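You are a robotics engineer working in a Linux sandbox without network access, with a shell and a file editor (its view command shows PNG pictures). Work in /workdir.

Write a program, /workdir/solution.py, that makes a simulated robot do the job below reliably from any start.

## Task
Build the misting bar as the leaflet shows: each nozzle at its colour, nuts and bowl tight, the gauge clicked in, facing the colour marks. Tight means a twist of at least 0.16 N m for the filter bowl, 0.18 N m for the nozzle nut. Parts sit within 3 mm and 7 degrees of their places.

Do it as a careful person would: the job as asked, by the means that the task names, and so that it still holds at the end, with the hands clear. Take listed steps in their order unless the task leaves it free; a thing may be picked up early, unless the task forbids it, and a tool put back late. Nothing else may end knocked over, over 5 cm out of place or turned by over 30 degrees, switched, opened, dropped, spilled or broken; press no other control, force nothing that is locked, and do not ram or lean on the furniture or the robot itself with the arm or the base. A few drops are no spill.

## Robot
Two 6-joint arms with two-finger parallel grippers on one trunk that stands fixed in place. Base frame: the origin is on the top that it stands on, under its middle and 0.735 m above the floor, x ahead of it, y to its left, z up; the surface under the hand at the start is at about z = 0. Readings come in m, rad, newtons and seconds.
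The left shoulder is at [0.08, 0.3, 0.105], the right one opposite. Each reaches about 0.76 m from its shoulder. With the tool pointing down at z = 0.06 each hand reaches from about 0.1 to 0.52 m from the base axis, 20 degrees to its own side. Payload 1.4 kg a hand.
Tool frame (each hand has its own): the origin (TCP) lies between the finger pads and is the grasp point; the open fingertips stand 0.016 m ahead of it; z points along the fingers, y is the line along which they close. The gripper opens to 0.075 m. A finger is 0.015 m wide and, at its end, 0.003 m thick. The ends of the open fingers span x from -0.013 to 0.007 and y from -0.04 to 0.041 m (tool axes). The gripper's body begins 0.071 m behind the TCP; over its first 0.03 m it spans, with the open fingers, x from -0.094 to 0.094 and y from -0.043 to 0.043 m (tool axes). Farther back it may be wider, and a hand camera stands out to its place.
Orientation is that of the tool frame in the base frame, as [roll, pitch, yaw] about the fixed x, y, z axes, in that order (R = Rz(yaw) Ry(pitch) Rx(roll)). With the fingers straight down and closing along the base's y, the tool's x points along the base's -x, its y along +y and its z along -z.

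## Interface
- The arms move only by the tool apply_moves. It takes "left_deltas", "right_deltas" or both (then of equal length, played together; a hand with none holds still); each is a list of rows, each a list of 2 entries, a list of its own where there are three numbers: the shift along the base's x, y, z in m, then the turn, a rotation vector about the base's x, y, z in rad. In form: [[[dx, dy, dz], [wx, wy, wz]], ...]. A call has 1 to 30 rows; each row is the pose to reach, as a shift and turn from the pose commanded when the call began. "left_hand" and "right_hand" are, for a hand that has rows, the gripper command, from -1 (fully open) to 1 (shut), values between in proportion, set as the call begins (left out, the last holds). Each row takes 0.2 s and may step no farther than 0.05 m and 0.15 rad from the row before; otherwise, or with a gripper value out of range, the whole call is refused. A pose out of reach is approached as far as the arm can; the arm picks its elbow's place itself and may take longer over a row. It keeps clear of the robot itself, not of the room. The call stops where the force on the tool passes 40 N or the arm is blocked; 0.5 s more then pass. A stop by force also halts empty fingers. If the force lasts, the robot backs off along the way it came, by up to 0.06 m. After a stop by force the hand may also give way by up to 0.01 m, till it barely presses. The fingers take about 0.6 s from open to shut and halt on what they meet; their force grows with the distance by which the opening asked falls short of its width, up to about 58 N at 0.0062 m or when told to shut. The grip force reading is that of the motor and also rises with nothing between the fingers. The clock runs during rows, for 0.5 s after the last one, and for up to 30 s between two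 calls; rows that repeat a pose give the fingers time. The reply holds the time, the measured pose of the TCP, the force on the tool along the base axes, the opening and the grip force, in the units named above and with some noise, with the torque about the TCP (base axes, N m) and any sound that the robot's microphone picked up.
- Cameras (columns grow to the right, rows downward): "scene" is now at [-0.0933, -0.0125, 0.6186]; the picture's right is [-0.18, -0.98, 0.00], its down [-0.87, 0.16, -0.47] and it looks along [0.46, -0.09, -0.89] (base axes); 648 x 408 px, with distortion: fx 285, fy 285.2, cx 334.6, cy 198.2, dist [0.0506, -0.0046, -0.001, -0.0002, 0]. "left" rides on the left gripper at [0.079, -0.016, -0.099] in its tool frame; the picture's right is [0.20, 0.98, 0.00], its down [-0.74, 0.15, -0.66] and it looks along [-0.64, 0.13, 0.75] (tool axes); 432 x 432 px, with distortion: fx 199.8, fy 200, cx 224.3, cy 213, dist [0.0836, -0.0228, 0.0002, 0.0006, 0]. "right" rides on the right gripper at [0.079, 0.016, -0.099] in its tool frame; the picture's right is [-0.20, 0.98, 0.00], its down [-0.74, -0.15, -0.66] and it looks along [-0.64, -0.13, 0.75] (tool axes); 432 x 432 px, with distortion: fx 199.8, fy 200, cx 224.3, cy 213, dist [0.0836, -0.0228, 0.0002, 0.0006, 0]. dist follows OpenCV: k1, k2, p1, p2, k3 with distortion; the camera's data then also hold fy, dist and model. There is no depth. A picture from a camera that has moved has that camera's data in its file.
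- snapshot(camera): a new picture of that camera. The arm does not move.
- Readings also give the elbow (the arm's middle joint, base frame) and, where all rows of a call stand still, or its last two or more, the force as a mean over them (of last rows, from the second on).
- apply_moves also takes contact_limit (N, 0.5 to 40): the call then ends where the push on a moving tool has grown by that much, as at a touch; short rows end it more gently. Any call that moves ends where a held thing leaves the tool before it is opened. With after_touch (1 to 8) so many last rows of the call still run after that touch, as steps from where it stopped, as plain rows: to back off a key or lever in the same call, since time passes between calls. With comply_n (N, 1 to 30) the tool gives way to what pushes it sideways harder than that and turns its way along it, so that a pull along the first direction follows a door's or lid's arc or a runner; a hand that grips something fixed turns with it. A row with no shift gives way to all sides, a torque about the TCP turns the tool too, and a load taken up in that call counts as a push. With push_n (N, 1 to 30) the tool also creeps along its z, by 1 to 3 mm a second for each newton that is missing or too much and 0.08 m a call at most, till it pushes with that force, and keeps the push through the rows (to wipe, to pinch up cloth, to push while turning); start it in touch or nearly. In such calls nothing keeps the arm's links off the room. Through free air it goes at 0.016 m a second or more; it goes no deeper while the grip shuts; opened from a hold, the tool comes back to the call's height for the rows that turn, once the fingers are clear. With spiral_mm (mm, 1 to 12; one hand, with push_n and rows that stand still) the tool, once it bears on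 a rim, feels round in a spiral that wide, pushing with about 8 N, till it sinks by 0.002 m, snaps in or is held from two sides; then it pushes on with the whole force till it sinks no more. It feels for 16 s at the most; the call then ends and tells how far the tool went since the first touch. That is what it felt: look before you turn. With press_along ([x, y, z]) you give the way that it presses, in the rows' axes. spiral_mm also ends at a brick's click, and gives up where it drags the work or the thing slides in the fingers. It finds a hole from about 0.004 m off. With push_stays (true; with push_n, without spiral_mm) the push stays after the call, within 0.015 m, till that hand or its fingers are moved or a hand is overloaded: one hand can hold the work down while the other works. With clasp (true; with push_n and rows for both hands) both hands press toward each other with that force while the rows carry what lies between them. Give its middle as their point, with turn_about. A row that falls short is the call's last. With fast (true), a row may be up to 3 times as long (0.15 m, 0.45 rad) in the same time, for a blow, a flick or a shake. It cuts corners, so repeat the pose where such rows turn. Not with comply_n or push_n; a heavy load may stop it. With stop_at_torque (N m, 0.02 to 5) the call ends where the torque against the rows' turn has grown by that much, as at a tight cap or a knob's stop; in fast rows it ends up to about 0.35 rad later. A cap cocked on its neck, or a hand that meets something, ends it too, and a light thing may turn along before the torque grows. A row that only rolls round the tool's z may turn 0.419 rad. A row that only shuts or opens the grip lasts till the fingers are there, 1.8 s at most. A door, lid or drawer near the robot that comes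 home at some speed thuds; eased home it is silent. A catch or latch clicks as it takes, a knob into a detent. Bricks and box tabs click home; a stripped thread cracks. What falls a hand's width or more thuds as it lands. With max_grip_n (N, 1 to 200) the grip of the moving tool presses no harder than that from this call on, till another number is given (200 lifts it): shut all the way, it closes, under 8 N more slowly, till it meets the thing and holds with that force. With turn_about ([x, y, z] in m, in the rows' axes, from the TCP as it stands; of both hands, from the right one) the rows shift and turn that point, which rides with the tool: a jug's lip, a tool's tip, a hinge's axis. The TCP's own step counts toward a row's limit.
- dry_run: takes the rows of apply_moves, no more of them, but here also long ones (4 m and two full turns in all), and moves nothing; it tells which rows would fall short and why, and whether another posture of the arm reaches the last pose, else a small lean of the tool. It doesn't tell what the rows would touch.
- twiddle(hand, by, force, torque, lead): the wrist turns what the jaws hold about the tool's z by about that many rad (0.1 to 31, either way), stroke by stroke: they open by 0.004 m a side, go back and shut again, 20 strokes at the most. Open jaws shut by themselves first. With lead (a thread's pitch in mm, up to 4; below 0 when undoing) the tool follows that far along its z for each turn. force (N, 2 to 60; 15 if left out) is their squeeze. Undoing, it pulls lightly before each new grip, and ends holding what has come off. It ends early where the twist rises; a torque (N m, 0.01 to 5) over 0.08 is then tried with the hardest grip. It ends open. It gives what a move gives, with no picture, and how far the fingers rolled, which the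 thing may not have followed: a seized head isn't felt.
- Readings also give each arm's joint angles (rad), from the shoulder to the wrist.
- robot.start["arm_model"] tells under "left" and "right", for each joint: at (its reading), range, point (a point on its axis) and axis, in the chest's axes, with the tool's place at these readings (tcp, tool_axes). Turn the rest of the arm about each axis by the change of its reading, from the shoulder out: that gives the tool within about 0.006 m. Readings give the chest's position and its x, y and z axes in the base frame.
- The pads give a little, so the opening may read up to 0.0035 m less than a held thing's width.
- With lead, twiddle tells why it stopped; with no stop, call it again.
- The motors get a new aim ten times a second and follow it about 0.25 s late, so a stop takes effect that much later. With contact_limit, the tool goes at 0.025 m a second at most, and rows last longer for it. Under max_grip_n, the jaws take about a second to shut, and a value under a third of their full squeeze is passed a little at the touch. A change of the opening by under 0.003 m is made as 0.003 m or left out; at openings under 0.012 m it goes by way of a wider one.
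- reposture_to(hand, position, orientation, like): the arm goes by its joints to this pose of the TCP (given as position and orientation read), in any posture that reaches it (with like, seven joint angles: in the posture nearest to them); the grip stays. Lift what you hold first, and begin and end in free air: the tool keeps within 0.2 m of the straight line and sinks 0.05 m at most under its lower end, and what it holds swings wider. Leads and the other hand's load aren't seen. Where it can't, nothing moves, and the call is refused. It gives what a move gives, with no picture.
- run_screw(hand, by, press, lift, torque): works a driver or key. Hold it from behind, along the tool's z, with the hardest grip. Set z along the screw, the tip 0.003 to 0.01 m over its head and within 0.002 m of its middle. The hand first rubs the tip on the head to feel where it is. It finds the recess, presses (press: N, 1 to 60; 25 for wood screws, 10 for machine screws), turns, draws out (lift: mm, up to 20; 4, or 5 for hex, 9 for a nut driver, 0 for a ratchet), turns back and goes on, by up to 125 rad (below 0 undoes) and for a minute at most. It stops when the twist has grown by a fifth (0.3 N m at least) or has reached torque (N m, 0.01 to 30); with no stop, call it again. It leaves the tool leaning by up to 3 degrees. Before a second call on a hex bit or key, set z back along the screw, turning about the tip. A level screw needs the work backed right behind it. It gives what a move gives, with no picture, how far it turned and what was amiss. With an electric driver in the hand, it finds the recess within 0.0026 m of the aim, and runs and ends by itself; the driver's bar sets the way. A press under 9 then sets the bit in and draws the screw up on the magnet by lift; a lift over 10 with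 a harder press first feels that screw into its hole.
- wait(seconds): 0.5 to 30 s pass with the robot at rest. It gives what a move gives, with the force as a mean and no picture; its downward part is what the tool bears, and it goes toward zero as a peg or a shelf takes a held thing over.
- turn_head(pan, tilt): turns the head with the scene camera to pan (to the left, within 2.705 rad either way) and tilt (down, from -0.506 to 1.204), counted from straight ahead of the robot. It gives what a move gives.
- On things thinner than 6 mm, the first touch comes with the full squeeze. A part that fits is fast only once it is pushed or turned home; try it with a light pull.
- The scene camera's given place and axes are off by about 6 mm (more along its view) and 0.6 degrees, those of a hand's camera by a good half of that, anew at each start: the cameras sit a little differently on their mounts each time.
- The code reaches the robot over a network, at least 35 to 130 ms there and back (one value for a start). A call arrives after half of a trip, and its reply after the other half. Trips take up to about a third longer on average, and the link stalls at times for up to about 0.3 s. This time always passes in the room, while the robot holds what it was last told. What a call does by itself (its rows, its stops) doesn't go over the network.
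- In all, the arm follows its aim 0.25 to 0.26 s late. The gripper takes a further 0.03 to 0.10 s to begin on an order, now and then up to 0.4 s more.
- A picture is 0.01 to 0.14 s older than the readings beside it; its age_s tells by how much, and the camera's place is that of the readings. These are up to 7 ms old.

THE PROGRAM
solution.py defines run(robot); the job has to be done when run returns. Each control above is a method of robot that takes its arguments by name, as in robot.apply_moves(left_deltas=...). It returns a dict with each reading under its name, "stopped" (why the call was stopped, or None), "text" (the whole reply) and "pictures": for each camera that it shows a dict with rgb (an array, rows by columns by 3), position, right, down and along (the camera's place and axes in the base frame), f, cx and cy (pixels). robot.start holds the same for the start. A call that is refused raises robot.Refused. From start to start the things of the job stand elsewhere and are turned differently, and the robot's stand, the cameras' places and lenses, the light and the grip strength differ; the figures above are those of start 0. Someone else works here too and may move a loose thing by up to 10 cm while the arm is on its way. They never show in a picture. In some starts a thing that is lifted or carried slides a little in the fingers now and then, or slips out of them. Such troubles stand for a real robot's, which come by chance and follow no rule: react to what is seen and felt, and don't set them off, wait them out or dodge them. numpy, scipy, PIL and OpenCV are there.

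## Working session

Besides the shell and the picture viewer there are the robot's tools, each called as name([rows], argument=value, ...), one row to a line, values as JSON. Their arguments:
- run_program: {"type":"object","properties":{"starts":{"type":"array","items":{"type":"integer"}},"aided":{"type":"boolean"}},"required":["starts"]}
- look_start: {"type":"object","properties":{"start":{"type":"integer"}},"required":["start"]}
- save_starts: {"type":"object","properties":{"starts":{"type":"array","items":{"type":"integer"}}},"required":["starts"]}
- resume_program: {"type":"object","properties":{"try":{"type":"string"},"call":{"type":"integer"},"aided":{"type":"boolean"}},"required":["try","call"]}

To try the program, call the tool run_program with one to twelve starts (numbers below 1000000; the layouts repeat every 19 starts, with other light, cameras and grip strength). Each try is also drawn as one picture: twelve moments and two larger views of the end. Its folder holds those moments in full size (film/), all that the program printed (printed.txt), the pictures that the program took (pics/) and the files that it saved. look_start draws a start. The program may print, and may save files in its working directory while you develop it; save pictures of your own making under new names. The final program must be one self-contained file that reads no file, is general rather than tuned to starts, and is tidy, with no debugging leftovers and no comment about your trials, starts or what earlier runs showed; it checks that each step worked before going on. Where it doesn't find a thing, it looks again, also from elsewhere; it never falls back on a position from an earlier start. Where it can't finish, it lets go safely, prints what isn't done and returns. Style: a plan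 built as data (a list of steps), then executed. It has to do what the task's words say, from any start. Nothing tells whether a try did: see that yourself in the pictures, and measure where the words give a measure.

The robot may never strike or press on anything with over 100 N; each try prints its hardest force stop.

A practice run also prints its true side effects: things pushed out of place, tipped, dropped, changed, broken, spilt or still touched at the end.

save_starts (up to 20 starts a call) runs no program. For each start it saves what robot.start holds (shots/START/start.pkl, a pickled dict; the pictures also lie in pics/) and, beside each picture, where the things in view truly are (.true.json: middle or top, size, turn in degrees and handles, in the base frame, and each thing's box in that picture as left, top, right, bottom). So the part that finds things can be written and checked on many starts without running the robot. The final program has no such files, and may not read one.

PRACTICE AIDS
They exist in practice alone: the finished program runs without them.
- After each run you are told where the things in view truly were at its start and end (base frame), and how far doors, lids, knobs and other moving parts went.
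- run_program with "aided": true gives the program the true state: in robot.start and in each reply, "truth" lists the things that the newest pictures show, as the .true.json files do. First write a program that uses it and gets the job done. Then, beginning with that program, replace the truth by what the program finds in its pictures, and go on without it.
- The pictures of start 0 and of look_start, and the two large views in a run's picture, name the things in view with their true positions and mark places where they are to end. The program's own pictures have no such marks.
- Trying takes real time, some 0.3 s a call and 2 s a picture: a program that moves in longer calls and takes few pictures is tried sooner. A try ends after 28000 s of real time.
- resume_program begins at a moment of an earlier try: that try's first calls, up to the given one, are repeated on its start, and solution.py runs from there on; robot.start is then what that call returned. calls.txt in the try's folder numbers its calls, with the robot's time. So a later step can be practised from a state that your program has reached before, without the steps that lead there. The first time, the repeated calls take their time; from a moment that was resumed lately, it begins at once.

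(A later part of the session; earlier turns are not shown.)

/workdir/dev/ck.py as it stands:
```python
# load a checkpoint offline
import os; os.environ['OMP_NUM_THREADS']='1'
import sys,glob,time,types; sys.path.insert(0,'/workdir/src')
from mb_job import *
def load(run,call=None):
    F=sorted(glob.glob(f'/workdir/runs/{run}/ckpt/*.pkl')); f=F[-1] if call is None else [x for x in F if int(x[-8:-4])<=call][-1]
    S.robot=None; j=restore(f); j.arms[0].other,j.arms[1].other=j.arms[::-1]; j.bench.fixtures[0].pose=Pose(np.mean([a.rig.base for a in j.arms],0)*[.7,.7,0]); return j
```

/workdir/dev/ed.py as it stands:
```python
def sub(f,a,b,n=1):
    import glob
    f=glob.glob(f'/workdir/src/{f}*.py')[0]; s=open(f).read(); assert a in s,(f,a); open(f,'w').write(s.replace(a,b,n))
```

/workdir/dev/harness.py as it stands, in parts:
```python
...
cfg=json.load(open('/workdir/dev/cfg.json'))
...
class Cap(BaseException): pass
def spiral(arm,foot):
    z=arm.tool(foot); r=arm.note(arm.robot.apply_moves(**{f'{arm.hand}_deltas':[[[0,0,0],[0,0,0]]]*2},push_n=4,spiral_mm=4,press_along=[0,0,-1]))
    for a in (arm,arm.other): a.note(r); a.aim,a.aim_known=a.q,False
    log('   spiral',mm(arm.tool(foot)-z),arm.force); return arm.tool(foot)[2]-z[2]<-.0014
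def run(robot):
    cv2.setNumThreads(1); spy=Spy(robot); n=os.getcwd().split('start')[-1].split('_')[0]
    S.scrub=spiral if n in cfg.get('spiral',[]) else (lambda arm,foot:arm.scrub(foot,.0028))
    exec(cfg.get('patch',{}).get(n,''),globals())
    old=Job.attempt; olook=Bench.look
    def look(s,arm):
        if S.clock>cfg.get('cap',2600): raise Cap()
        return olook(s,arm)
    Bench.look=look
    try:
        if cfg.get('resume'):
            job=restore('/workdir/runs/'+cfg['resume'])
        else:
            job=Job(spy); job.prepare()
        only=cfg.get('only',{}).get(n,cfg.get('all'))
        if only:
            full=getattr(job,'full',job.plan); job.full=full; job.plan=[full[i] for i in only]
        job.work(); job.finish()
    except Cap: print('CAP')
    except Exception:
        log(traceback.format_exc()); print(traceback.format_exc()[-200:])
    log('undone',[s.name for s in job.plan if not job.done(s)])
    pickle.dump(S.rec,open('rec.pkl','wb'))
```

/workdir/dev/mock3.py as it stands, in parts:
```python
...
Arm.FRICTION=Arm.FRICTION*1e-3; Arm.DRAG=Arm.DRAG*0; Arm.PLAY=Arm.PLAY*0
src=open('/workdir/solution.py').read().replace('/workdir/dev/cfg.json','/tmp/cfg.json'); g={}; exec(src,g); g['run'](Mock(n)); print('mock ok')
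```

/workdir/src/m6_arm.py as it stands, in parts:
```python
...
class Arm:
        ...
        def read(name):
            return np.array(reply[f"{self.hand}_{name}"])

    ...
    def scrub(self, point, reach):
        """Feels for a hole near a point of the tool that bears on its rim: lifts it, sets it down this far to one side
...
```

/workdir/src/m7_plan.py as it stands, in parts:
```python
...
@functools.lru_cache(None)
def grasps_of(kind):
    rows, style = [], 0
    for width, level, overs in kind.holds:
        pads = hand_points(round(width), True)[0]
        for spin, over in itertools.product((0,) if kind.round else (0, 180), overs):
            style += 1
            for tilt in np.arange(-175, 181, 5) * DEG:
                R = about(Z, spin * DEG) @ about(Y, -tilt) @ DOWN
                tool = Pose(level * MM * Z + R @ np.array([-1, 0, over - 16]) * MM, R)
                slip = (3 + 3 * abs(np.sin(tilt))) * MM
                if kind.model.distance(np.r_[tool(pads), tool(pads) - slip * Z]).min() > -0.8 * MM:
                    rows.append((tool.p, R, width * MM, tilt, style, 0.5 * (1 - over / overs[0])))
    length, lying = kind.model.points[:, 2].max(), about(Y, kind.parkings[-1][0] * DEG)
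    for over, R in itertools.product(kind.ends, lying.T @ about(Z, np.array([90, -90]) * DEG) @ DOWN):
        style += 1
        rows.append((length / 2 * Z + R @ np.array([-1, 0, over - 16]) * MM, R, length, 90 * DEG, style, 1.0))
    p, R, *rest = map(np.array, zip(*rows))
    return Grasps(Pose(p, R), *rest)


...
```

```bash
cd /workdir; python - <<'EOF'
import sys; sys.path.insert(0,'/workdir/dev')
from ed import sub
sub('m3','(17.8, 3, (6,))','(17.8, 3, (6, 2.5))')
EOF
python /tmp/t2.py | grep -v "^   [1234]"; python dev/p4.py 016_start22,017_start38,017_start52,017_start40,017_start39,017_start48 | cut -c1-420
```

```text
blue nozzle [ 143.6 -264.9   16.7] [-170.7 -308.    16.7] 9.1
   5 tilt -85 hand -0.5 self 4.1 pt [ 96. -36. -76.] at [  38.6 -280.2   80.5] clear 5.5 under 75.0 axis [ 0.22 -0.05 -0.97]
   6 tilt -90 hand 2.2 self 8.5 pt [-11.4  19.3   9. ] at [ 170.8 -250.7   24.6] clear 3.0 under 9.0 axis [ 0.14 -0.03 -0.99]
   7 tilt 90 hand -5.3 self -18.2 pt [-49.  -46.8 -52. ] at [  87.8 -316.2   71.1] clear 2.0 under 0.0 axis [ 0.02  0.17 -0.99]
   8 tilt 90 hand -6.8 self -7.6 pt [-11.4 -25.8   9. ] at [ 171.6 -258.9   15.7] clear -5.9 under 9.0 axis [-0.07 -0.25 -0.97]
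red nozzle [ 138.6 -314.5   17.3] [-176.  -357.5   17.3] 9.5
   5 tilt -110 hand -4.5 self 1.1 pt [-4.4 18.1 16. ] at [ 154.3 -299.8    4.8] clear -4.2 under 9.0 axis [-0.2  -0.42 -0.89]
   6 tilt -110 hand -1.4 self 2.9 pt [-19.3  15.7   1. ] at [ 172.7 -295.1   19.4] clear 0.0 under 9.0 axis [-0.2  -0.42 -0.89]
   7 tilt 90 hand -10.5 self -10.1 pt [-96.  -22.5 -70. ] at [ 134.7 -435.2   61.5] clear 1.5 under 0.0 axis [-0.07  0.33 -0.94]
   8 tilt 90 hand -15.4 self -17.4 pt [-96. -45. -70.] at [ 184.7 -188.2   18.2] clear -3.4 under 21.6 axis [-0.   -0.64 -0.77]
3 bow:L70[4.4]>s>L15/L205 red:R-110[8.6]!(1, 0)>l>L-65>h>L10 blu:R-95[8.3]>l>L-65>h>L25 gau:L-95[7.0]!(1, 0)>l>L-55>h>L10 48s
0 bow:L95[4.9]>l>L55>s>L15/L205 str:L-5[3.2]>h>R25 yel:R-105[7.2]>l>L-70>h>R25 22s
14 bow:L-60[5.5]>s>L15/L150 str:L-15[3.7]!(0.5, 0)>h>R25 gre:R-100[6.6]>l>L-70>h>R25 blu:R-95[6.9]>l>L-70>h>R25 gau:L100[7.2]!(1, -25)>l>L-55>h>R30 38s
2 bow:L-55[4.4]>s>L10/L205 str:? gre:R105[6.2]>l>L-70>h>R15 gau:L-90[5.8]!(1, 25)>l>L-55>h>R20 24s
1 red:R100[6.2]>l>L-70>h>R20 nut:R45[2.8]>s>R10/R205 gau:L-85[6.2]>l>L-55>h>R20 19s
10 bow:L-55[3.8]>s>L20/L130 red:R-70[4.2]>h>R15 yel:R100[6.4]>l>L-70>h>R15 gau:L-80[6.5]>l>L-55>h>R20 24s
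```

```bash
cd /workdir; python - <<'EOF'
import sys; sys.path.insert(0,'/workdir/dev')
from ed import sub
sub('m7','''            for tilt in np.arange(-175, 181, 5) * DEG:
                R =''','''            for tilt in np.array([tilt for tilt in range(-175, 181, 5) if level > kind.stem[0] or abs(tilt) >= 80]) * DEG:
                R =''')
sub('m7','''def grasps_of(kind):
''','''def grasps_of(kind):
    """The grasps that keep the fingers off the part's shoulders. Those down at its stem are for when it lies."""
''')
s=open('dev/harness.py').read()
a=s.index('def spiral'); b=s.index('def run(')
s=s[:a]+s[b:]
s=s.replace("    S.scrub=spiral if n in cfg.get('spiral',[]) else (lambda arm,foot:arm.scrub(foot,.0028))\n","")
open('dev/harness.py','w').write(s); open('solution.py','w').write(s)
EOF
grep -n "S.scrub" -r src dev | head -3; sed -i '/S.scrub/d' dev/mock3.py; (timeout 560 python dev/mock3.py 3 > /tmp/m3 2>&1 &); timeout 560 python dev/mock3.py 14 > /tmp/m14 2>&1; sleep 5; tail -n 12 /tmp/m3 /tmp/m14 | cut -c1-200
```

```text
==> /tmp/m3 <==

==> /tmp/m14 <==
green nozzle on its strainer: the green nozzle is nowhere to be seen
green nozzle on its strainer: the green nozzle is nowhere to be seen
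green nozzle on its strainer: the green nozzle is nowhere to be seen
green nozzle on its strainer: the green nozzle is nowhere to be seen
green nozzle on its strainer: the green nozzle is nowhere to be seen
green nozzle on its strainer: the green nozzle is nowhere to be seen
green nozzle on its strainer: the green nozzle is nowhere to be seen
green nozzle on its strainer: the green nozzle is nowhere to be seen
green nozzle on its strainer: the green nozzle is nowhere to be seen
green nozzle on its strainer: the green nozzle is nowhere to be seen
Not done: green nozzle on its strainer; blue nozzle on its strainer; nut screwed over the red nozzle; nut screwed over the yellow nozzle; nut screwed over the green nozzle; nut screwed over the blue n
mock ok
```

```bash
cd /workdir; sleep 45; cat /tmp/m3 | cut -c1-200 | uniq -c; cat dev/mock3.py | head -60
```

```text
     10 green nozzle on its strainer: the green nozzle is nowhere to be seen
      1 Not done: green nozzle on its strainer; blue nozzle on its strainer; nut screwed over the red nozzle; nut screwed over the yellow nozzle; nut screwed over the green nozzle; nut screwed over the blue n
      1 mock ok
# kinematic crash test with true layout and vision stubbed
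import sys; sys.path.insert(0,'/workdir/dev'); from p1 import *
exec(open('/workdir/dev/mock.py').read().split('n=int(sys.argv')[0].replace('from kin import *','from kin import pose,Rot,ik,rv,lg,margin'))
import mb_job as J, ma_hands as H, m8_bench as B
n=int(sys.argv[1]); d=f'/tmp/mock_start{n}'; os.makedirs(d,exist_ok=True); os.chdir(d)
json.dump({'only':{str(n):list(map(int,sys.argv[2].split(',')))}} if len(sys.argv)>2 else {},open('/tmp/cfg.json','w'))
b0,_=make(n,0)
J.Job.spot_bar=lambda s:(b0.bar,MARKS)
of=H.fit_body
def fb(body,*a,**k): p=body.pose; f=of(body,*a,**k); body.pose=p; f.quality=.9; return f
H.fit_body=B.fit_body=fb; import m5_find; m5_find.fit_body=fb
B.judge=lambda *a:(1,1,1)
def disc(s,*a):
    if s.floor: s.parts=b0.parts
    return []
B.Bench.discover=disc
def fu(s,part,*a): part.sure=2; return 2
B.Finder.follow_up=fu; B.Bench.calibrate=lambda s,arm,*a,**k:arm.sightings.update({len(arm.sightings):0})
og=Arm.grip; op=H.Handler.pick
def pick(s,arm,part,tool,width,*a,**k): arm.want=width; return op(s,arm,part,tool,width,*a,**k)
H.Handler.pick=pick; Arm.grip=lambda s,w,*a,**k:og(s,max(w,getattr(s,'want',0)),*a,**k)
Arm.FRICTION=Arm.FRICTION*1e-3; Arm.DRAG=Arm.DRAG*0; Arm.PLAY=Arm.PLAY*0
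src=open('/workdir/solution.py').read().replace('/workdir/dev/cfg.json','/tmp/cfg.json'); g={}; exec(src,g); g['run'](Mock(n)); print('mock ok')
```

```bash
cd /workdir; echo '{"cap":3800}' > dev/cfg.json; cp -r src old/src_ctx10b; df -h /workdir | tail -1; free -m | head -2
```

```text
/dev/vda        252G   13G   69G  16% /
               total        used        free      shared  buff/cache   available
Mem:            3984         400        2726          13        1129        3584
```

run_program(starts=[57,58,59,60,62,66,67,70,71,72,73,74], aided=true)

```text
start 57: the program ran to its end; ended at 2354 s after 964 calls; force stops 0; side effects: none; picture: runs/019_start57/film.png
truly, at the start (base frame, m): filter screen middle [0.222, 0.119, 0.036], turned -11.0 degrees; thimble strainer middle [0.307, 0.239, 0.02], turned -88.0 degrees; red mist nozzle middle [0.292, -0.364, 0.025], turned 70.0 degrees; thimble strainer middle [0.202, 0.2, 0.02], turned 98.0 degrees; yellow mist nozzle middle [0.206, -0.284, 0.016], turned -66.0 degrees; thimble strainer middle [0.168, 0.202, 0.011], turned -76.0 degrees; green mist nozzle middle [0.304, -0.406, 0.025], turned 21.0 degrees; thimble strainer middle [0.193, 0.314, 0.02], turned -158.0 degrees; blue mist nozzle middle [0.279, -0.302, 0.025], turned -166.0 degrees; filter bowl middle [0.397, 0.304, 0.033], turned 38.0 degrees; pressure gauge middle [0.465, 0.25, 0.047], turned -65.0 degrees; nozzle nut middle [0.352, -0.257, 0.02], turned 88.0 degrees; nozzle nut middle [0.344, -0.374, 0.02], turned -100.0 degrees; nozzle nut middle [0.401, -0.298, 0.02], turned 70.0 degrees; nozzle nut middle [0.497, -0.32, 0.02], turned 89.0 degrees; yellow t-shirt middle [0.337, -0.561, 0.031], its own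 corners (two of the hem, then the upper outer ends) [[0.348, -0.593, 0.009], [0.355, -0.567, 0.001], [0.423, -0.503, 0.001], [0.237, -0.588, 0.002]], the middle of its top edge [0.32, -0.517, 0.002], 21% lying open
truly, at the end (base frame, m): filter screen middle [0.375, 0.12, 0.095], turned 0.0 degrees; thimble strainer middle [0.371, -0.003, 0.09], turned -147.0 degrees; red mist nozzle middle [0.292, -0.364, 0.025], turned 70.0 degrees; thimble strainer middle [0.375, -0.064, 0.074], turned 39.0 degrees; yellow mist nozzle middle [0.205, -0.284, 0.017], turned -65.0 degrees; thimble strainer middle [0.375, -0.175, 0.074], turned -122.0 degrees; green mist nozzle middle [0.304, -0.406, 0.025], turned 21.0 degrees; thimble strainer middle [0.374, -0.12, 0.074], turned -51.0 degrees; blue mist nozzle middle [0.348, -0.32, 0.017], turned 22.0 degrees; filter bowl middle [0.375, 0.12, 0.099], turned 74.0 degrees; pressure gauge middle [0.465, 0.25, 0.047], turned -65.0 degrees; nozzle nut middle [0.352, -0.257, 0.02], turned 88.0 degrees; nozzle nut middle [0.344, -0.374, 0.02], turned -100.0 degrees; nozzle nut middle [0.401, -0.298, 0.02], turned 70.0 degrees; nozzle nut middle [0.497, -0.32, 0.02], turned 89.0 degrees
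screen in the filter head: the screen is not where it was
strainer in the green port: the strainer is not in its place
strainer in the green port: the strainer cannot be put there as it is held
strainer in the red port: the strainer is nowhere to be seen
strainer in the red port: the strainer is nowhere to be seen
strainer in the red port: the strainer is nowhere to be seen
strainer in the red port: the strainer is nowhere to be seen
strainer in the red port: the strainer is nowhere to be seen
strainer in the red port: the strainer is nowhere to be seen
strainer in the red port: the strainer is nowhere to be seen
strainer in the red port: the strainer is not where it was
strainer in the red port: the strainer is nowhere to be seen
strainer in the red port: the strainer is nowhere to be seen
Not done: strainer in the red port; red nozzle on its strainer; yellow nozzle on its strainer; green nozzle on its strainer; blue nozzle on its strainer; nut screwed over the red nozzle; nut screwed over the yellow nozzle; nut screwed over the green nozzle; nut screwed over the blue nozzle; gauge clicked in, facing the marks

start 58: the program ran to its end; ended at 1711 s after 854 calls; force stops 0; side effects: none; picture: runs/019_start58/film.png
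truly, at the start (base frame, m): filter screen middle [0.313, 0.251, 0.036], turned 96.0 degrees; thimble strainer middle [0.27, 0.273, 0.02], turned -15.0 degrees; red mist nozzle middle [0.286, -0.403, 0.016], turned -123.0 degrees; thimble strainer middle [0.184, 0.129, 0.011], turned 55.0 degrees; yellow mist nozzle middle [0.288, -0.314, 0.025], turned -131.0 degrees; thimble strainer middle [0.298, 0.128, 0.02], turned 104.0 degrees; thimble strainer middle [0.32, 0.293, 0.02], turned 34.0 degrees; blue mist nozzle middle [0.223, -0.349, 0.025], turned -18.0 degrees; filter bowl middle [0.395, 0.29, 0.039], turned -90.0 degrees; pressure gauge middle [0.501, 0.236, 0.019], turned -90.0 degrees; nozzle nut middle [0.314, -0.36, 0.02], turned 100.0 degrees; nozzle nut middle [0.367, -0.432, 0.02], turned -166.0 degrees; nozzle nut middle [0.399, -0.365, 0.02], turned 73.0 degrees; misting bar middle [0.37, -0.066, 0.044], turned -90.0 degrees; misting bar work board middle [0.355, -0.07, 0.015], turned -90.0 degrees; yellow t-shirt middle [0.337, -0.611, 0.031], its own corners (two of the hem, then the upper outer ends) [[0.348, -0.643, 0.009], [0.355, -0.617, 0.001], [0.423, -0.553, 0.001], [0.237, -0.638, 0.002]], the middle of its top edge [0.32, -0.567, 0.002], 21% lying open
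truly, at the end (base frame, m): filter screen middle [0.374, 0.069, 0.095], turned 95.0 degrees; red mist nozzle middle [0.374, -0.058, 0.095], turned 7.0 degrees; yellow mist nozzle middle [0.375, -0.115, 0.095], turned -118.0 degrees; green mist nozzle middle [0.375, -0.17, 0.095], turned 116.0 degrees; blue mist nozzle middle [0.375, -0.226, 0.095], turned -20.0 degrees; filter bowl middle [0.375, 0.07, 0.099], turned -123.0 degrees; pressure gauge middle [0.375, 0.002, 0.095], turned -91.0 degrees; nozzle nut middle [0.375, -0.114, 0.079], turned -57.0 degrees; nozzle nut middle [0.375, -0.17, 0.079], turned 14.0 degrees; nozzle nut middle [0.375, -0.058, 0.079], turned -96.0 degrees; nozzle nut middle [0.375, -0.226, 0.079], turned 113.0 degrees
The misting bar is built.

start 59: the program ran to its end; ended at 1817 s after 871 calls; force stops 0; side effects: none; picture: runs/019_start59/film.png
truly, at the start (base frame, m): filter screen middle [0.27, 0.231, 0.036], turned -172.0 degrees; thimble strainer middle [0.23, 0.091, 0.02], turned 48.0 degrees; red mist nozzle middle [0.236, -0.391, 0.025], turned -113.0 degrees; thimble strainer middle [0.156, 0.15, 0.02], turned -165.0 degrees; yellow mist nozzle middle [0.222, -0.31, 0.025], turned -59.0 degrees; thimble strainer middle [0.131, 0.053, 0.007], turned -3.0 degrees; green mist nozzle middle [0.187, -0.494, 0.016], turned 144.0 degrees; thimble strainer middle [0.345, 0.169, 0.02], turned 61.0 degrees; blue mist nozzle middle [0.195, -0.345, 0.033], turned -90.0 degrees; filter bowl middle [0.274, 0.314, 0.033], turned 167.0 degrees; pressure gauge middle [0.441, 0.238, 0.019], turned -103.0 degrees; nozzle nut middle [0.283, -0.307, 0.02], turned -118.0 degrees; nozzle nut middle [0.258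, -0.473, 0.02], turned 169.0 degrees; nozzle nut middle [0.355, -0.356, 0.02], turned -14.0 degrees; nozzle nut middle [0.342, -0.411, 0.02], turned 28.0 degrees; yellow t-shirt middle [0.287, -0.611, 0.031], its own corners (two of the hem, then the upper outer ends) [[0.298, -0.643, 0.009], [0.305, -0.617, 0.001], [0.373, -0.553, 0.001], [0.187, -0.638, 0.002]], the middle of its top edge [0.27, -0.567, 0.002], 21% lying open
truly, at the end (base frame, m): filter screen middle [0.324, 0.069, 0.095], turned 179.0 degrees; red mist nozzle middle [0.324, -0.058, 0.095], turned -98.0 degrees; yellow mist nozzle middle [0.324, -0.114, 0.095], turned -62.0 degrees; green mist nozzle middle [0.324, -0.171, 0.095], turned -161.0 degrees; blue mist nozzle middle [0.324, -0.227, 0.095], turned -89.0 degrees; filter bowl middle [0.325, 0.07, 0.099], turned -39.0 degrees; pressure gauge middle [0.325, 0.002, 0.095], turned -91.0 degrees; nozzle nut middle [0.325, -0.058, 0.079], turned 65.0 degrees; nozzle nut middle [0.325, -0.226, 0.079], turned -18.0 degrees; nozzle nut middle [0.325, -0.114, 0.079], turned 160.0 degrees; nozzle nut middle [0.325, -0.17, 0.079], turned -162.0 degrees
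bowl screwed over the screen: the bowl is not where it was
The misting bar is built.

start 60: the program ran to its end; ended at 769 s after 362 calls; force stops 0; side effects: none; picture: runs/019_start60/film.png
truly, at the start (base frame, m): filter screen middle [0.277, 0.284, 0.036], turned -63.0 degrees; thimble strainer middle [0.351, 0.298, 0.02], turned -176.0 degrees; red mist nozzle middle [0.152, -0.315, 0.016], turned -83.0 degrees; thimble strainer middle [0.232, 0.206, 0.02], turned -15.0 degrees; yellow mist nozzle middle [0.267, -0.238, 0.025], turned -80.0 degrees; thimble strainer middle [0.353, 0.333, 0.02], turned -28.0 degrees; green mist nozzle middle [0.224, -0.383, 0.025], turned -84.0 degrees; thimble strainer middle [0.249, 0.383, 0.02], turned 172.0 degrees; blue mist nozzle middle [0.155, -0.265, 0.016], turned 76.0 degrees; filter bowl middle [0.301, 0.393, 0.033], turned -7.0 degrees; pressure gauge middle [0.479, 0.365, 0.017], turned 7.0 degrees; nozzle nut middle [0.318, -0.264, 0.02], turned -100.0 degrees; nozzle nut middle [0.302, -0.331, 0.02], turned -107.0 degrees; nozzle nut middle [0.412, -0.196, 0.02], turned 28.0 degrees; nozzle nut middle [0.456, -0.362, 0.02], turned 79.0 degrees; yellow t-shirt middle [0.287, -0.511, 0.031], its own corners (two of the hem, then the upper outer ends) [[0.298, -0.543, 0.009], [0.305, -0.517, 0.001], [0.373, -0.453, 0.001], [0.187, -0.538, 0.002]], the middle of its top edge [0.27, -0.467, 0.002], 21% lying open
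truly, at the end (base frame, m): filter screen middle [0.325, 0.17, 0.095], turned -73.0 degrees; thimble strainer middle [0.325, -0.014, 0.074], turned 175.0 degrees; red mist nozzle middle [0.152, -0.315, 0.017], turned -83.0 degrees; thimble strainer middle [0.325, 0.042, 0.074], turned -4.0 degrees; yellow mist nozzle middle [0.267, -0.238, 0.025], turned -80.0 degrees; thimble strainer middle [0.325, -0.07, 0.074], turned -43.0 degrees; green mist nozzle middle [0.224, -0.383, 0.025], turned -84.0 degrees; thimble strainer middle [0.324, -0.126, 0.074], turned 19.0 degrees; blue mist nozzle middle [0.155, -0.265, 0.017], turned 76.0 degrees; filter bowl middle [0.325, 0.17, 0.099], turned -124.0 degrees; pressure gauge middle [0.479, 0.365, 0.016], turned 7.0 degrees; nozzle nut middle [0.318, -0.264, 0.02], turned -100.0 degrees; nozzle nut middle [0.302, -0.331, 0.02], turned -107.0 degrees; nozzle nut middle [0.412, -0.196, 0.02], turned 28.0 degrees; nozzle nut middle [0.456, -0.362, 0.02], turned 78.0 degrees
red nozzle on its strainer: the red nozzle is not where it was
red nozzle on its strainer: there is no room for the fingers at the red nozzle
red nozzle on its strainer: the red nozzle is not where it was
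red nozzle on its strainer: the red nozzle is not where it was
red nozzle on its strainer: there is no room for the fingers at the red nozzle
red nozzle on its strainer: the fingers missed the red nozzle
red nozzle on its strainer: the red nozzle is not where it was
red nozzle on its strainer: the red nozzle is not where it was
red nozzle on its strainer: there is no room for the fingers at the red nozzle
red nozzle on its strainer: the red nozzle is not where it was
Not done: red nozzle on its strainer; yellow nozzle on its strainer; green nozzle on its strainer; blue nozzle on its strainer; nut screwed over the red nozzle; nut screwed over the yellow nozzle; nut screwed over the green nozzle; nut screwed over the blue nozzle; gauge clicked in, facing the marks

start 62: the program ran to its end; ended at 1842 s after 894 calls; force stops 0; side effects: none; picture: runs/019_start62/film.png
truly, at the start (base frame, m): filter screen middle [0.194, 0.062, 0.036], turned 171.0 degrees; thimble strainer middle [0.34, 0.153, 0.02], turned -60.0 degrees; thimble strainer middle [0.412, 0.215, 0.02], turned 158.0 degrees; yellow mist nozzle middle [0.269, -0.283, 0.025], turned -57.0 degrees; thimble strainer middle [0.176, 0.175, 0.011], turned -115.0 degrees; thimble strainer middle [0.206, 0.116, 0.02], turned -128.0 degrees; blue mist nozzle middle [0.219, -0.322, 0.025], turned -119.0 degrees; filter bowl middle [0.37, 0.277, 0.033], turned 175.0 degrees; pressure gauge middle [0.49, 0.241, 0.019], turned 22.0 degrees; nozzle nut middle [0.285, -0.358, 0.02], turned -108.0 degrees; nozzle nut middle [0.299, -0.461, 0.02], turned 41.0 degrees; nozzle nut middle [0.454, -0.329, 0.02], turned 167.0 degrees; nozzle nut middle [0.402, -0.389, 0.02], turned 16.0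 degrees; misting bar middle [0.37, -0.066, 0.044], turned -90.0 degrees; misting bar work board middle [0.355, -0.07, 0.015], turned -90.0 degrees; misting bar leaflet middle [0.637, -0.07, 0.133], turned -90.0 degrees
truly, at the end (base frame, m): filter screen middle [0.376, 0.07, 0.095], turned 178.0 degrees; red mist nozzle middle [0.375, -0.058, 0.095], turned -51.0 degrees; yellow mist nozzle middle [0.374, -0.115, 0.095], turned -59.0 degrees; green mist nozzle middle [0.374, -0.17, 0.095], turned -15.0 degrees; blue mist nozzle middle [0.374, -0.226, 0.095], turned -119.0 degrees; filter bowl middle [0.375, 0.07, 0.099], turned -70.0 degrees; pressure gauge middle [0.375, 0.002, 0.095], turned -89.0 degrees; nozzle nut middle [0.375, -0.114, 0.079], turned 60.0 degrees; nozzle nut middle [0.375, -0.226, 0.079], turned -149.0 degrees; nozzle nut middle [0.375, -0.058, 0.079], turned -15.0 degrees; nozzle nut middle [0.375, -0.17, 0.079], turned -165.0 degrees
bowl screwed over the screen: the bowl is not where it was
bowl screwed over the screen: the bowl is not where it was
the gauge is hard to see between the fingers
gauge clicked in, facing the marks: the gauge cannot be put there as it is held
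gauge clicked in, facing the marks: the gauge does not go in
The misting bar is built.

start 66: the program ran to its end; ended at 884 s after 457 calls; force stops 0; side effects: none; picture: runs/019_start66/film.png
truly, at the start (base frame, m): filter screen middle [0.314, 0.222, 0.036], turned -121.0 degrees; thimble strainer middle [0.263, 0.065, 0.02], turned 48.0 degrees; red mist nozzle middle [0.298, -0.464, 0.025], turned -110.0 degrees; thimble strainer middle [0.267, 0.137, 0.02], turned -116.0 degrees; yellow mist nozzle middle [0.282, -0.369, 0.025], turned -83.0 degrees; thimble strainer middle [0.149, 0.047, 0.011], turned -98.0 degrees; green mist nozzle middle [0.207, -0.505, 0.016], turned -118.0 degrees; thimble strainer middle [0.195, 0.167, 0.02], turned -176.0 degrees; blue mist nozzle middle [0.245, -0.395, 0.033], turned -90.0 degrees; filter bowl middle [0.395, 0.24, 0.039], turned -90.0 degrees; pressure gauge middle [0.419, 0.18, 0.019], turned -62.0 degrees; nozzle nut middle [0.331, -0.377, 0.02], turned 100.0 degrees; nozzle nut middle [0.367, -0.534, 0.02], turned -60.0 degrees; nozzle nut middle [0.51, -0.419, 0.02], turned 93.0 degrees; nozzle nut middle [0.417, -0.541, 0.02], turned 180.0 degrees; yellow t-shirt middle [0.337, -0.661, 0.031], its own corners (two of the hem, then the upper outer ends) [[0.348, -0.693, 0.009], [0.355, -0.667, 0.001], [0.423, -0.603, 0.001], [0.237, -0.688, 0.002]], the middle of its top edge [0.32, -0.617, 0.002], 21% lying open
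truly, at the end (base frame, m): filter screen middle [0.374, 0.02, 0.095], turned -129.0 degrees; red mist nozzle middle [0.375, -0.109, 0.096], turned 61.0 degrees; thimble strainer middle [0.374, -0.22, 0.074], turned -113.0 degrees; yellow mist nozzle middle [0.374, -0.164, 0.096], turned -71.0 degrees; green mist nozzle middle [0.242, 0.106, 0.041], turned 157.0 degrees; thimble strainer middle [0.375, -0.276, 0.074], turned 115.0 degrees; blue mist nozzle middle [0.245, -0.395, 0.033], turned -90.0 degrees; filter bowl middle [0.375, 0.02, 0.099], turned -104.0 degrees; pressure gauge middle [0.419, 0.18, 0.019], turned -62.0 degrees; nozzle nut middle [0.331, -0.377, 0.02], turned 100.0 degrees; nozzle nut middle [0.367, -0.534, 0.02], turned -60.0 degrees; nozzle nut middle [0.51, -0.419, 0.02], turned 93.0 degrees; nozzle nut middle [0.417, -0.541, 0.02], turned 180.0 degrees
green nozzle on its strainer: the fingers missed the green nozzle
green nozzle on its strainer: the left arm cannot get out of the way
green nozzle on its strainer: the left arm cannot get out of the way
green nozzle on its strainer: the left arm cannot get out of the way
green nozzle on its strainer: the left arm cannot get out of the way
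green nozzle on its strainer: the left arm cannot get out of the way
green nozzle on its strainer: the left arm cannot get out of the way
green nozzle on its strainer: the left arm cannot get out of the way
green nozzle on its strainer: the left arm cannot get out of the way
green nozzle on its strainer: the left arm cannot get out of the way
clearing the hands: the left arm cannot get out of the way
clearing the hands: the left arm cannot get out of the way
clearing the hands: the left arm cannot get out of the way
Not done: green nozzle on its strainer; blue nozzle on its strainer; nut screwed over the red nozzle; nut screwed over the yellow nozzle; nut screwed over the green nozzle; nut screwed over the blue nozzle; gauge clicked in, facing the marks

start 67: the program ran to its end; ended at 1880 s after 937 calls; force stops 0; side effects: none; picture: runs/019_start67/film.png
truly, at the start (base frame, m): filter screen middle [0.274, 0.129, 0.036], turned 33.0 degrees; thimble strainer middle [0.363, 0.11, 0.02], turned 1.0 degrees; thimble strainer middle [0.172, 0.166, 0.011], turned -175.0 degrees; yellow mist nozzle middle [0.273, -0.342, 0.016], turned -115.0 degrees; thimble strainer middle [0.299, 0.039, 0.02], turned -98.0 degrees; green mist nozzle middle [0.226, -0.533, 0.025], turned -149.0 degrees; thimble strainer middle [0.238, 0.046, 0.02], turned 76.0 degrees; blue mist nozzle middle [0.279, -0.407, 0.025], turned 107.0 degrees; filter bowl middle [0.378, 0.202, 0.033], turned -92.0 degrees; pressure gauge middle [0.438, 0.172, 0.019], turned 177.0 degrees; nozzle nut middle [0.311, -0.342, 0.02], turned -114.0 degrees; nozzle nut middle [0.38, -0.516, 0.02], turned -45.0 degrees; nozzle nut middle [0.463, -0.37, 0.02], turned -91.0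 degrees; nozzle nut middle [0.48, -0.426, 0.02], turned -155.0 degrees; misting bar middle [0.37, -0.116, 0.044], turned -90.0 degrees; misting bar work board middle [0.355, -0.12, 0.015], turned -90.0 degrees
truly, at the end (base frame, m): filter screen middle [0.375, 0.02, 0.095], turned 23.0 degrees; red mist nozzle middle [0.375, -0.109, 0.095], turned 97.0 degrees; yellow mist nozzle middle [0.374, -0.164, 0.095], turned 9.0 degrees; green mist nozzle middle [0.374, -0.221, 0.095], turned -98.0 degrees; blue mist nozzle middle [0.375, -0.277, 0.095], turned 72.0 degrees; filter bowl middle [0.375, 0.02, 0.099], turned 98.0 degrees; pressure gauge middle [0.375, -0.048, 0.095], turned -90.0 degrees; nozzle nut middle [0.375, -0.108, 0.079], turned 68.0 degrees; nozzle nut middle [0.375, -0.276, 0.079], turned 134.0 degrees; nozzle nut middle [0.375, -0.164, 0.079], turned 66.0 degrees; nozzle nut middle [0.375, -0.22, 0.079], turned 15.0 degrees
blue nozzle on its strainer: the fingers missed the blue nozzle
The misting bar is built.

start 70: the program ran to its end; ended at 2063 s after 1016 calls; force stops 0; side effects: none; picture: runs/019_start70/film.png
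truly, at the start (base frame, m): filter screen middle [0.33, 0.553, 0.036], turned 59.0 degrees; thimble strainer middle [0.277, 0.393, 0.02], turned 6.0 degrees; red mist nozzle middle [0.207, -0.13, 0.016], turned 88.0 degrees; thimble strainer middle [0.167, 0.43, 0.011], turned 16.0 degrees; yellow mist nozzle middle [0.217, -0.05, 0.025], turned 38.0 degrees; thimble strainer middle [0.159, 0.56, 0.011], turned -139.0 degrees; green mist nozzle middle [0.281, -0.163, 0.025], turned 108.0 degrees; thimble strainer middle [0.15, 0.485, 0.011], turned -110.0 degrees; blue mist nozzle middle [0.245, -0.095, 0.033], turned -90.0 degrees; filter bowl middle [0.395, 0.54, 0.039], turned -90.0 degrees; pressure gauge middle [0.52, 0.503, 0.02], turned 107.0 degrees; nozzle nut middle [0.301, -0.06, 0.02], turned -95.0 degrees; nozzle nut middle [0.371, -0.229, 0.02], turned 155.0 degrees; nozzle nut middle [0.466, -0.068, 0.02], turned -25.0 degrees; nozzle nut middle [0.496, -0.129, 0.02], turned 135.0 degrees; yellow t-shirt middle [0.337, -0.361, 0.031], its own corners (two of the hem, then the upper outer ends) [[0.348, -0.393, 0.009], [0.355, -0.367, 0.001], [0.423, -0.303, 0.001], [0.237, -0.388, 0.002]], the middle of its top edge [0.32, -0.317, 0.002], 21% lying open
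truly, at the end (base frame, m): filter screen middle [0.373, 0.32, 0.095], turned 45.0 degrees; red mist nozzle middle [0.374, 0.191, 0.095], turned -121.0 degrees; yellow mist nozzle middle [0.374, 0.136, 0.095], turned 24.0 degrees; green mist nozzle middle [0.374, 0.08, 0.095], turned 109.0 degrees; blue mist nozzle middle [0.374, 0.024, 0.095], turned -96.0 degrees; filter bowl middle [0.374, 0.32, 0.099], turned -75.0 degrees; pressure gauge middle [0.374, 0.252, 0.095], turned -89.0 degrees; nozzle nut middle [0.374, 0.192, 0.079], turned 79.0 degrees; nozzle nut middle [0.374, 0.024, 0.079], turned -35.0 degrees; nozzle nut middle [0.374, 0.136, 0.079], turned 165.0 degrees; nozzle nut middle [0.374, 0.08, 0.079], turned -41.0 degrees
bowl screwed over the screen: the bowl does not go in
gauge clicked in, facing the marks: the gauge is not where it was
The misting bar is built.

start 71: the program ran to its end; ended at 2152 s after 1076 calls; force stops 0; side effects: none; picture: runs/019_start71/film.png
truly, at the start (base frame, m): filter screen middle [0.343, 0.322, 0.036], turned 133.0 degrees; thimble strainer middle [0.147, 0.293, 0.011], turned 133.0 degrees; red mist nozzle middle [0.217, -0.337, 0.025], turned -74.0 degrees; thimble strainer middle [0.278, 0.201, 0.02], turned 114.0 degrees; yellow mist nozzle middle [0.268, -0.232, 0.025], turned -83.0 degrees; thimble strainer middle [0.402, 0.336, 0.02], turned -138.0 degrees; thimble strainer middle [0.245, 0.098, 0.02], turned -172.0 degrees; blue mist nozzle middle [0.207, -0.258, 0.016], turned 60.0 degrees; filter bowl middle [0.28, 0.366, 0.033], turned 104.0 degrees; pressure gauge middle [0.467, 0.299, 0.019], turned 63.0 degrees; nozzle nut middle [0.355, -0.249, 0.02],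 turned 166.0 degrees; nozzle nut middle [0.337, -0.413, 0.02], turned 63.0 degrees; nozzle nut middle [0.465, -0.264, 0.02], turned -162.0 degrees; nozzle nut middle [0.517, -0.349, 0.02], turned 41.0 degrees; yellow t-shirt middle [0.337, -0.561, 0.031], its own corners (two of the hem, then the upper outer ends) [[0.348, -0.593, 0.009], [0.355, -0.567, 0.001], [0.423, -0.503, 0.001], [0.237, -0.588, 0.002]], the middle of its top edge [0.32, -0.517, 0.002], 21% lying open; misting bar middle [0.37, -0.016, 0.044], turned -90.0 degrees
truly, at the end (base frame, m): filter screen middle [0.375, 0.119, 0.095], turned 118.0 degrees; red mist nozzle middle [0.374, -0.009, 0.095], turned -19.0 degrees; yellow mist nozzle middle [0.374, -0.064, 0.095], turned -78.0 degrees; green mist nozzle middle [0.374, -0.121, 0.095], turned -139.0 degrees; blue mist nozzle middle [0.374, -0.176, 0.095], turned 5.0 degrees; filter bowl middle [0.375, 0.12, 0.099], turned -48.0 degrees; pressure gauge middle [0.375, 0.052, 0.095], turned -89.0 degrees; nozzle nut middle [0.375, -0.008, 0.079], turned 42.0 degrees; nozzle nut middle [0.374, -0.176, 0.079], turned -121.0 degrees; nozzle nut middle [0.375, -0.064, 0.079], turned 6.0 degrees; nozzle nut middle [0.374, -0.12, 0.079], turned -150.0 degrees
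bowl screwed over the screen: the bowl is not where it was
strainer in the blue port: the fingers missed the strainer
red nozzle on its strainer: the red nozzle is not in its place
gauge clicked in, facing the marks: the fingers missed the gauge
The misting bar is built.

start 72: the program ran to its end; ended at 2056 s after 1025 calls; force stops 0; side effects: none; picture: runs/019_start72/film.png
truly, at the start (base frame, m): filter screen middle [0.163, 0.236, 0.011], turned -95.0 degrees; red mist nozzle middle [0.272, -0.291, 0.025], turned 19.0 degrees; thimble strainer middle [0.403, 0.367, 0.02], turned 135.0 degrees; yellow mist nozzle middle [0.28, -0.189, 0.025], turned -64.0 degrees; thimble strainer middle [0.21, 0.175, 0.02], turned -113.0 degrees; blue mist nozzle middle [0.297, -0.244, 0.025], turned -147.0 degrees; filter bowl middle [0.314, 0.373, 0.033], turned 46.0 degrees; pressure gauge middle [0.486, 0.353, 0.019], turned -26.0 degrees; nozzle nut middle [0.355, -0.235, 0.02], turned -90.0 degrees; nozzle nut middle [0.355, -0.351, 0.02], turned 127.0 degrees; nozzle nut middle [0.502, -0.254, 0.02], turned -132.0 degrees; nozzle nut middle [0.408, -0.282, 0.02], turned 162.0 degrees; yellow t-shirt middle [0.337, -0.511, 0.031], its own corners (two of the hem, then the upper outer ends) [[0.348, -0.543, 0.009], [0.355, -0.517, 0.001], [0.423, -0.453, 0.001], [0.237, -0.538, 0.002]], the middle of its top edge [0.32, -0.467, 0.002], 21% lying open; misting bar middle [0.37, 0.034, 0.044], turned -90.0 degrees; misting bar work board middle [0.355, 0.03, 0.015], turned -90.0 degrees; misting bar leaflet middle [0.645, 0.008, 0.133], turned -89.0 degrees
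truly, at the end (base frame, m): filter screen middle [0.375, 0.17, 0.095], turned -107.0 degrees; red mist nozzle middle [0.375, 0.042, 0.095], turned 45.0 degrees; yellow mist nozzle middle [0.375, -0.014, 0.095], turned -63.0 degrees; green mist nozzle middle [0.374, -0.07, 0.095], turned -20.0 degrees; blue mist nozzle middle [0.375, -0.126, 0.095], turned -145.0 degrees; filter bowl middle [0.375, 0.17, 0.099], turned -35.0 degrees; pressure gauge middle [0.375, 0.102, 0.095], turned -90.0 degrees; nozzle nut middle [0.375, 0.042, 0.079], turned 102.0 degrees; nozzle nut middle [0.375, -0.126, 0.079], turned -50.0 degrees; nozzle nut middle [0.375, -0.07, 0.079], turned 52.0 degrees; nozzle nut middle [0.375, -0.014, 0.079], turned -10.0 degrees
strainer in the blue port: the fingers missed the strainer
strainer in the blue port: the fingers missed the strainer
strainer in the blue port: the fingers missed the strainer
strainer in the blue port: the strainer cannot be put there as it is held
The misting bar is built.

start 73: the program ran to its end; ended at 1870 s after 895 calls; force stops 0; side effects: none; picture: runs/019_start73/film.png
truly, at the start (base frame, m): filter screen middle [0.306, 0.162, 0.036], turned 67.0 degrees; thimble strainer middle [0.184, 0.17, 0.01], turned -110.0 degrees; red mist nozzle middle [0.281, -0.393, 0.025], turned -13.0 degrees; thimble strainer middle [0.229, 0.101, 0.02], turned -4.0 degrees; yellow mist nozzle middle [0.266, -0.314, 0.025], turned 11.0 degrees; thimble strainer middle [0.177, 0.107, 0.011], turned 177.0 degrees; green mist nozzle middle [0.291, -0.437, 0.025], turned -12.0 degrees; thimble strainer middle [0.2, 0.265, 0.02], turned 79.0 degrees; blue mist nozzle middle [0.271, -0.353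, 0.025], turned 42.0 degrees; filter bowl middle [0.323, 0.29, 0.033], turned 116.0 degrees; pressure gauge middle [0.516, 0.234, 0.019], turned -65.0 degrees; nozzle nut middle [0.355, -0.335, 0.02], turned -90.0 degrees; nozzle nut middle [0.335, -0.388, 0.02], turned 26.0 degrees; nozzle nut middle [0.503, -0.306, 0.02], turned 2.0 degrees; nozzle nut middle [0.529, -0.37, 0.016], turned 130.0 degrees; misting bar middle [0.37, -0.066, 0.044], turned -90.0 degrees
truly, at the end (base frame, m): filter screen middle [0.375, 0.07, 0.095], turned 66.0 degrees; red mist nozzle middle [0.374, -0.059, 0.095], turned 8.0 degrees; yellow mist nozzle middle [0.374, -0.114, 0.095], turned 20.0 degrees; green mist nozzle middle [0.374, -0.17, 0.095], turned -2.0 degrees; blue mist nozzle middle [0.374, -0.226, 0.095], turned 45.0 degrees; filter bowl middle [0.375, 0.07, 0.099], turned -58.0 degrees; pressure gauge middle [0.375, 0.002, 0.095], turned -91.0 degrees; nozzle nut middle [0.375, -0.058, 0.079], turned 77.0 degrees; nozzle nut middle [0.375, -0.17, 0.079], turned -155.0 degrees; nozzle nut middle [0.375, -0.114, 0.079], turned -125.0 degrees; nozzle nut middle [0.375, -0.226, 0.079], turned -12.0 degrees
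strainer in the blue port: the fingers missed the strainer
strainer in the blue port: the fingers missed the strainer
gauge clicked in, facing the marks: the gauge slipped out of the fingers
The misting bar is built.

start 74: the program ran to its end; ended at 1864 s after 910 calls; force stops 0; side effects: none; picture: runs/019_start74/film.png
truly, at the start (base frame, m): filter screen middle [0.145, 0.112, 0.011], turned -99.0 degrees; thimble strainer middle [0.356, 0.174, 0.02], turned 46.0 degrees; thimble strainer middle [0.35, 0.218, 0.02], turned 81.0 degrees; yellow mist nozzle middle [0.219, -0.354, 0.025], turned -98.0 degrees; thimble strainer middle [0.148, 0.245, 0.011], turned 56.0 degrees; thimble strainer middle [0.301, 0.12, 0.02], turned -150.0 degrees; blue mist nozzle middle [0.281, -0.385, 0.025], turned -121.0 degrees; filter bowl middle [0.295, 0.26, 0.033], turned 87.0 degrees; pressure gauge middle [0.504, 0.166, 0.019], turned -160.0 degrees; nozzle nut middle [0.341, -0.357, 0.02], turned 119.0 degrees; nozzle nut middle [0.349, -0.483, 0.02], turned -154.0 degrees; nozzle nut middle [0.485, -0.353, 0.02], turned -52.0 degrees; nozzle nut middle [0.49, -0.461, 0.02], turned -114.0 degrees; misting bar middle [0.37, -0.116, 0.044], turned -90.0 degrees; misting bar work board middle [0.355, -0.12, 0.015], turned -90.0 degrees; misting bar leaflet middle [0.643, -0.122, 0.133], turned -90.0 degrees
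truly, at the end (base frame, m): filter screen middle [0.375, 0.019, 0.095], turned -90.0 degrees; red mist nozzle middle [0.374, -0.108, 0.095], turned 80.0 degrees; yellow mist nozzle middle [0.375, -0.165, 0.095], turned -102.0 degrees; green mist nozzle middle [0.375, -0.22, 0.095], turned 92.0 degrees; blue mist nozzle middle [0.375, -0.277, 0.095], turned -122.0 degrees; filter bowl middle [0.375, 0.019, 0.099], turned 164.0 degrees; pressure gauge middle [0.375, -0.049, 0.095], turned -91.0 degrees; nozzle nut middle [0.375, -0.165, 0.079], turned -45.0 degrees; nozzle nut middle [0.375, -0.221, 0.079], turned 15.0 degrees; nozzle nut middle [0.375, -0.109, 0.079], turned 163.0 degrees; nozzle nut middle [0.375, -0.277, 0.079], turned 53.0 degrees
bowl screwed over the screen: the fingers missed the bowl
strainer in the blue port: the fingers missed the strainer
strainer in the blue port: the fingers missed the strainer
nut screwed over the red nozzle: the nut is not where it was
The misting bar is built.
```

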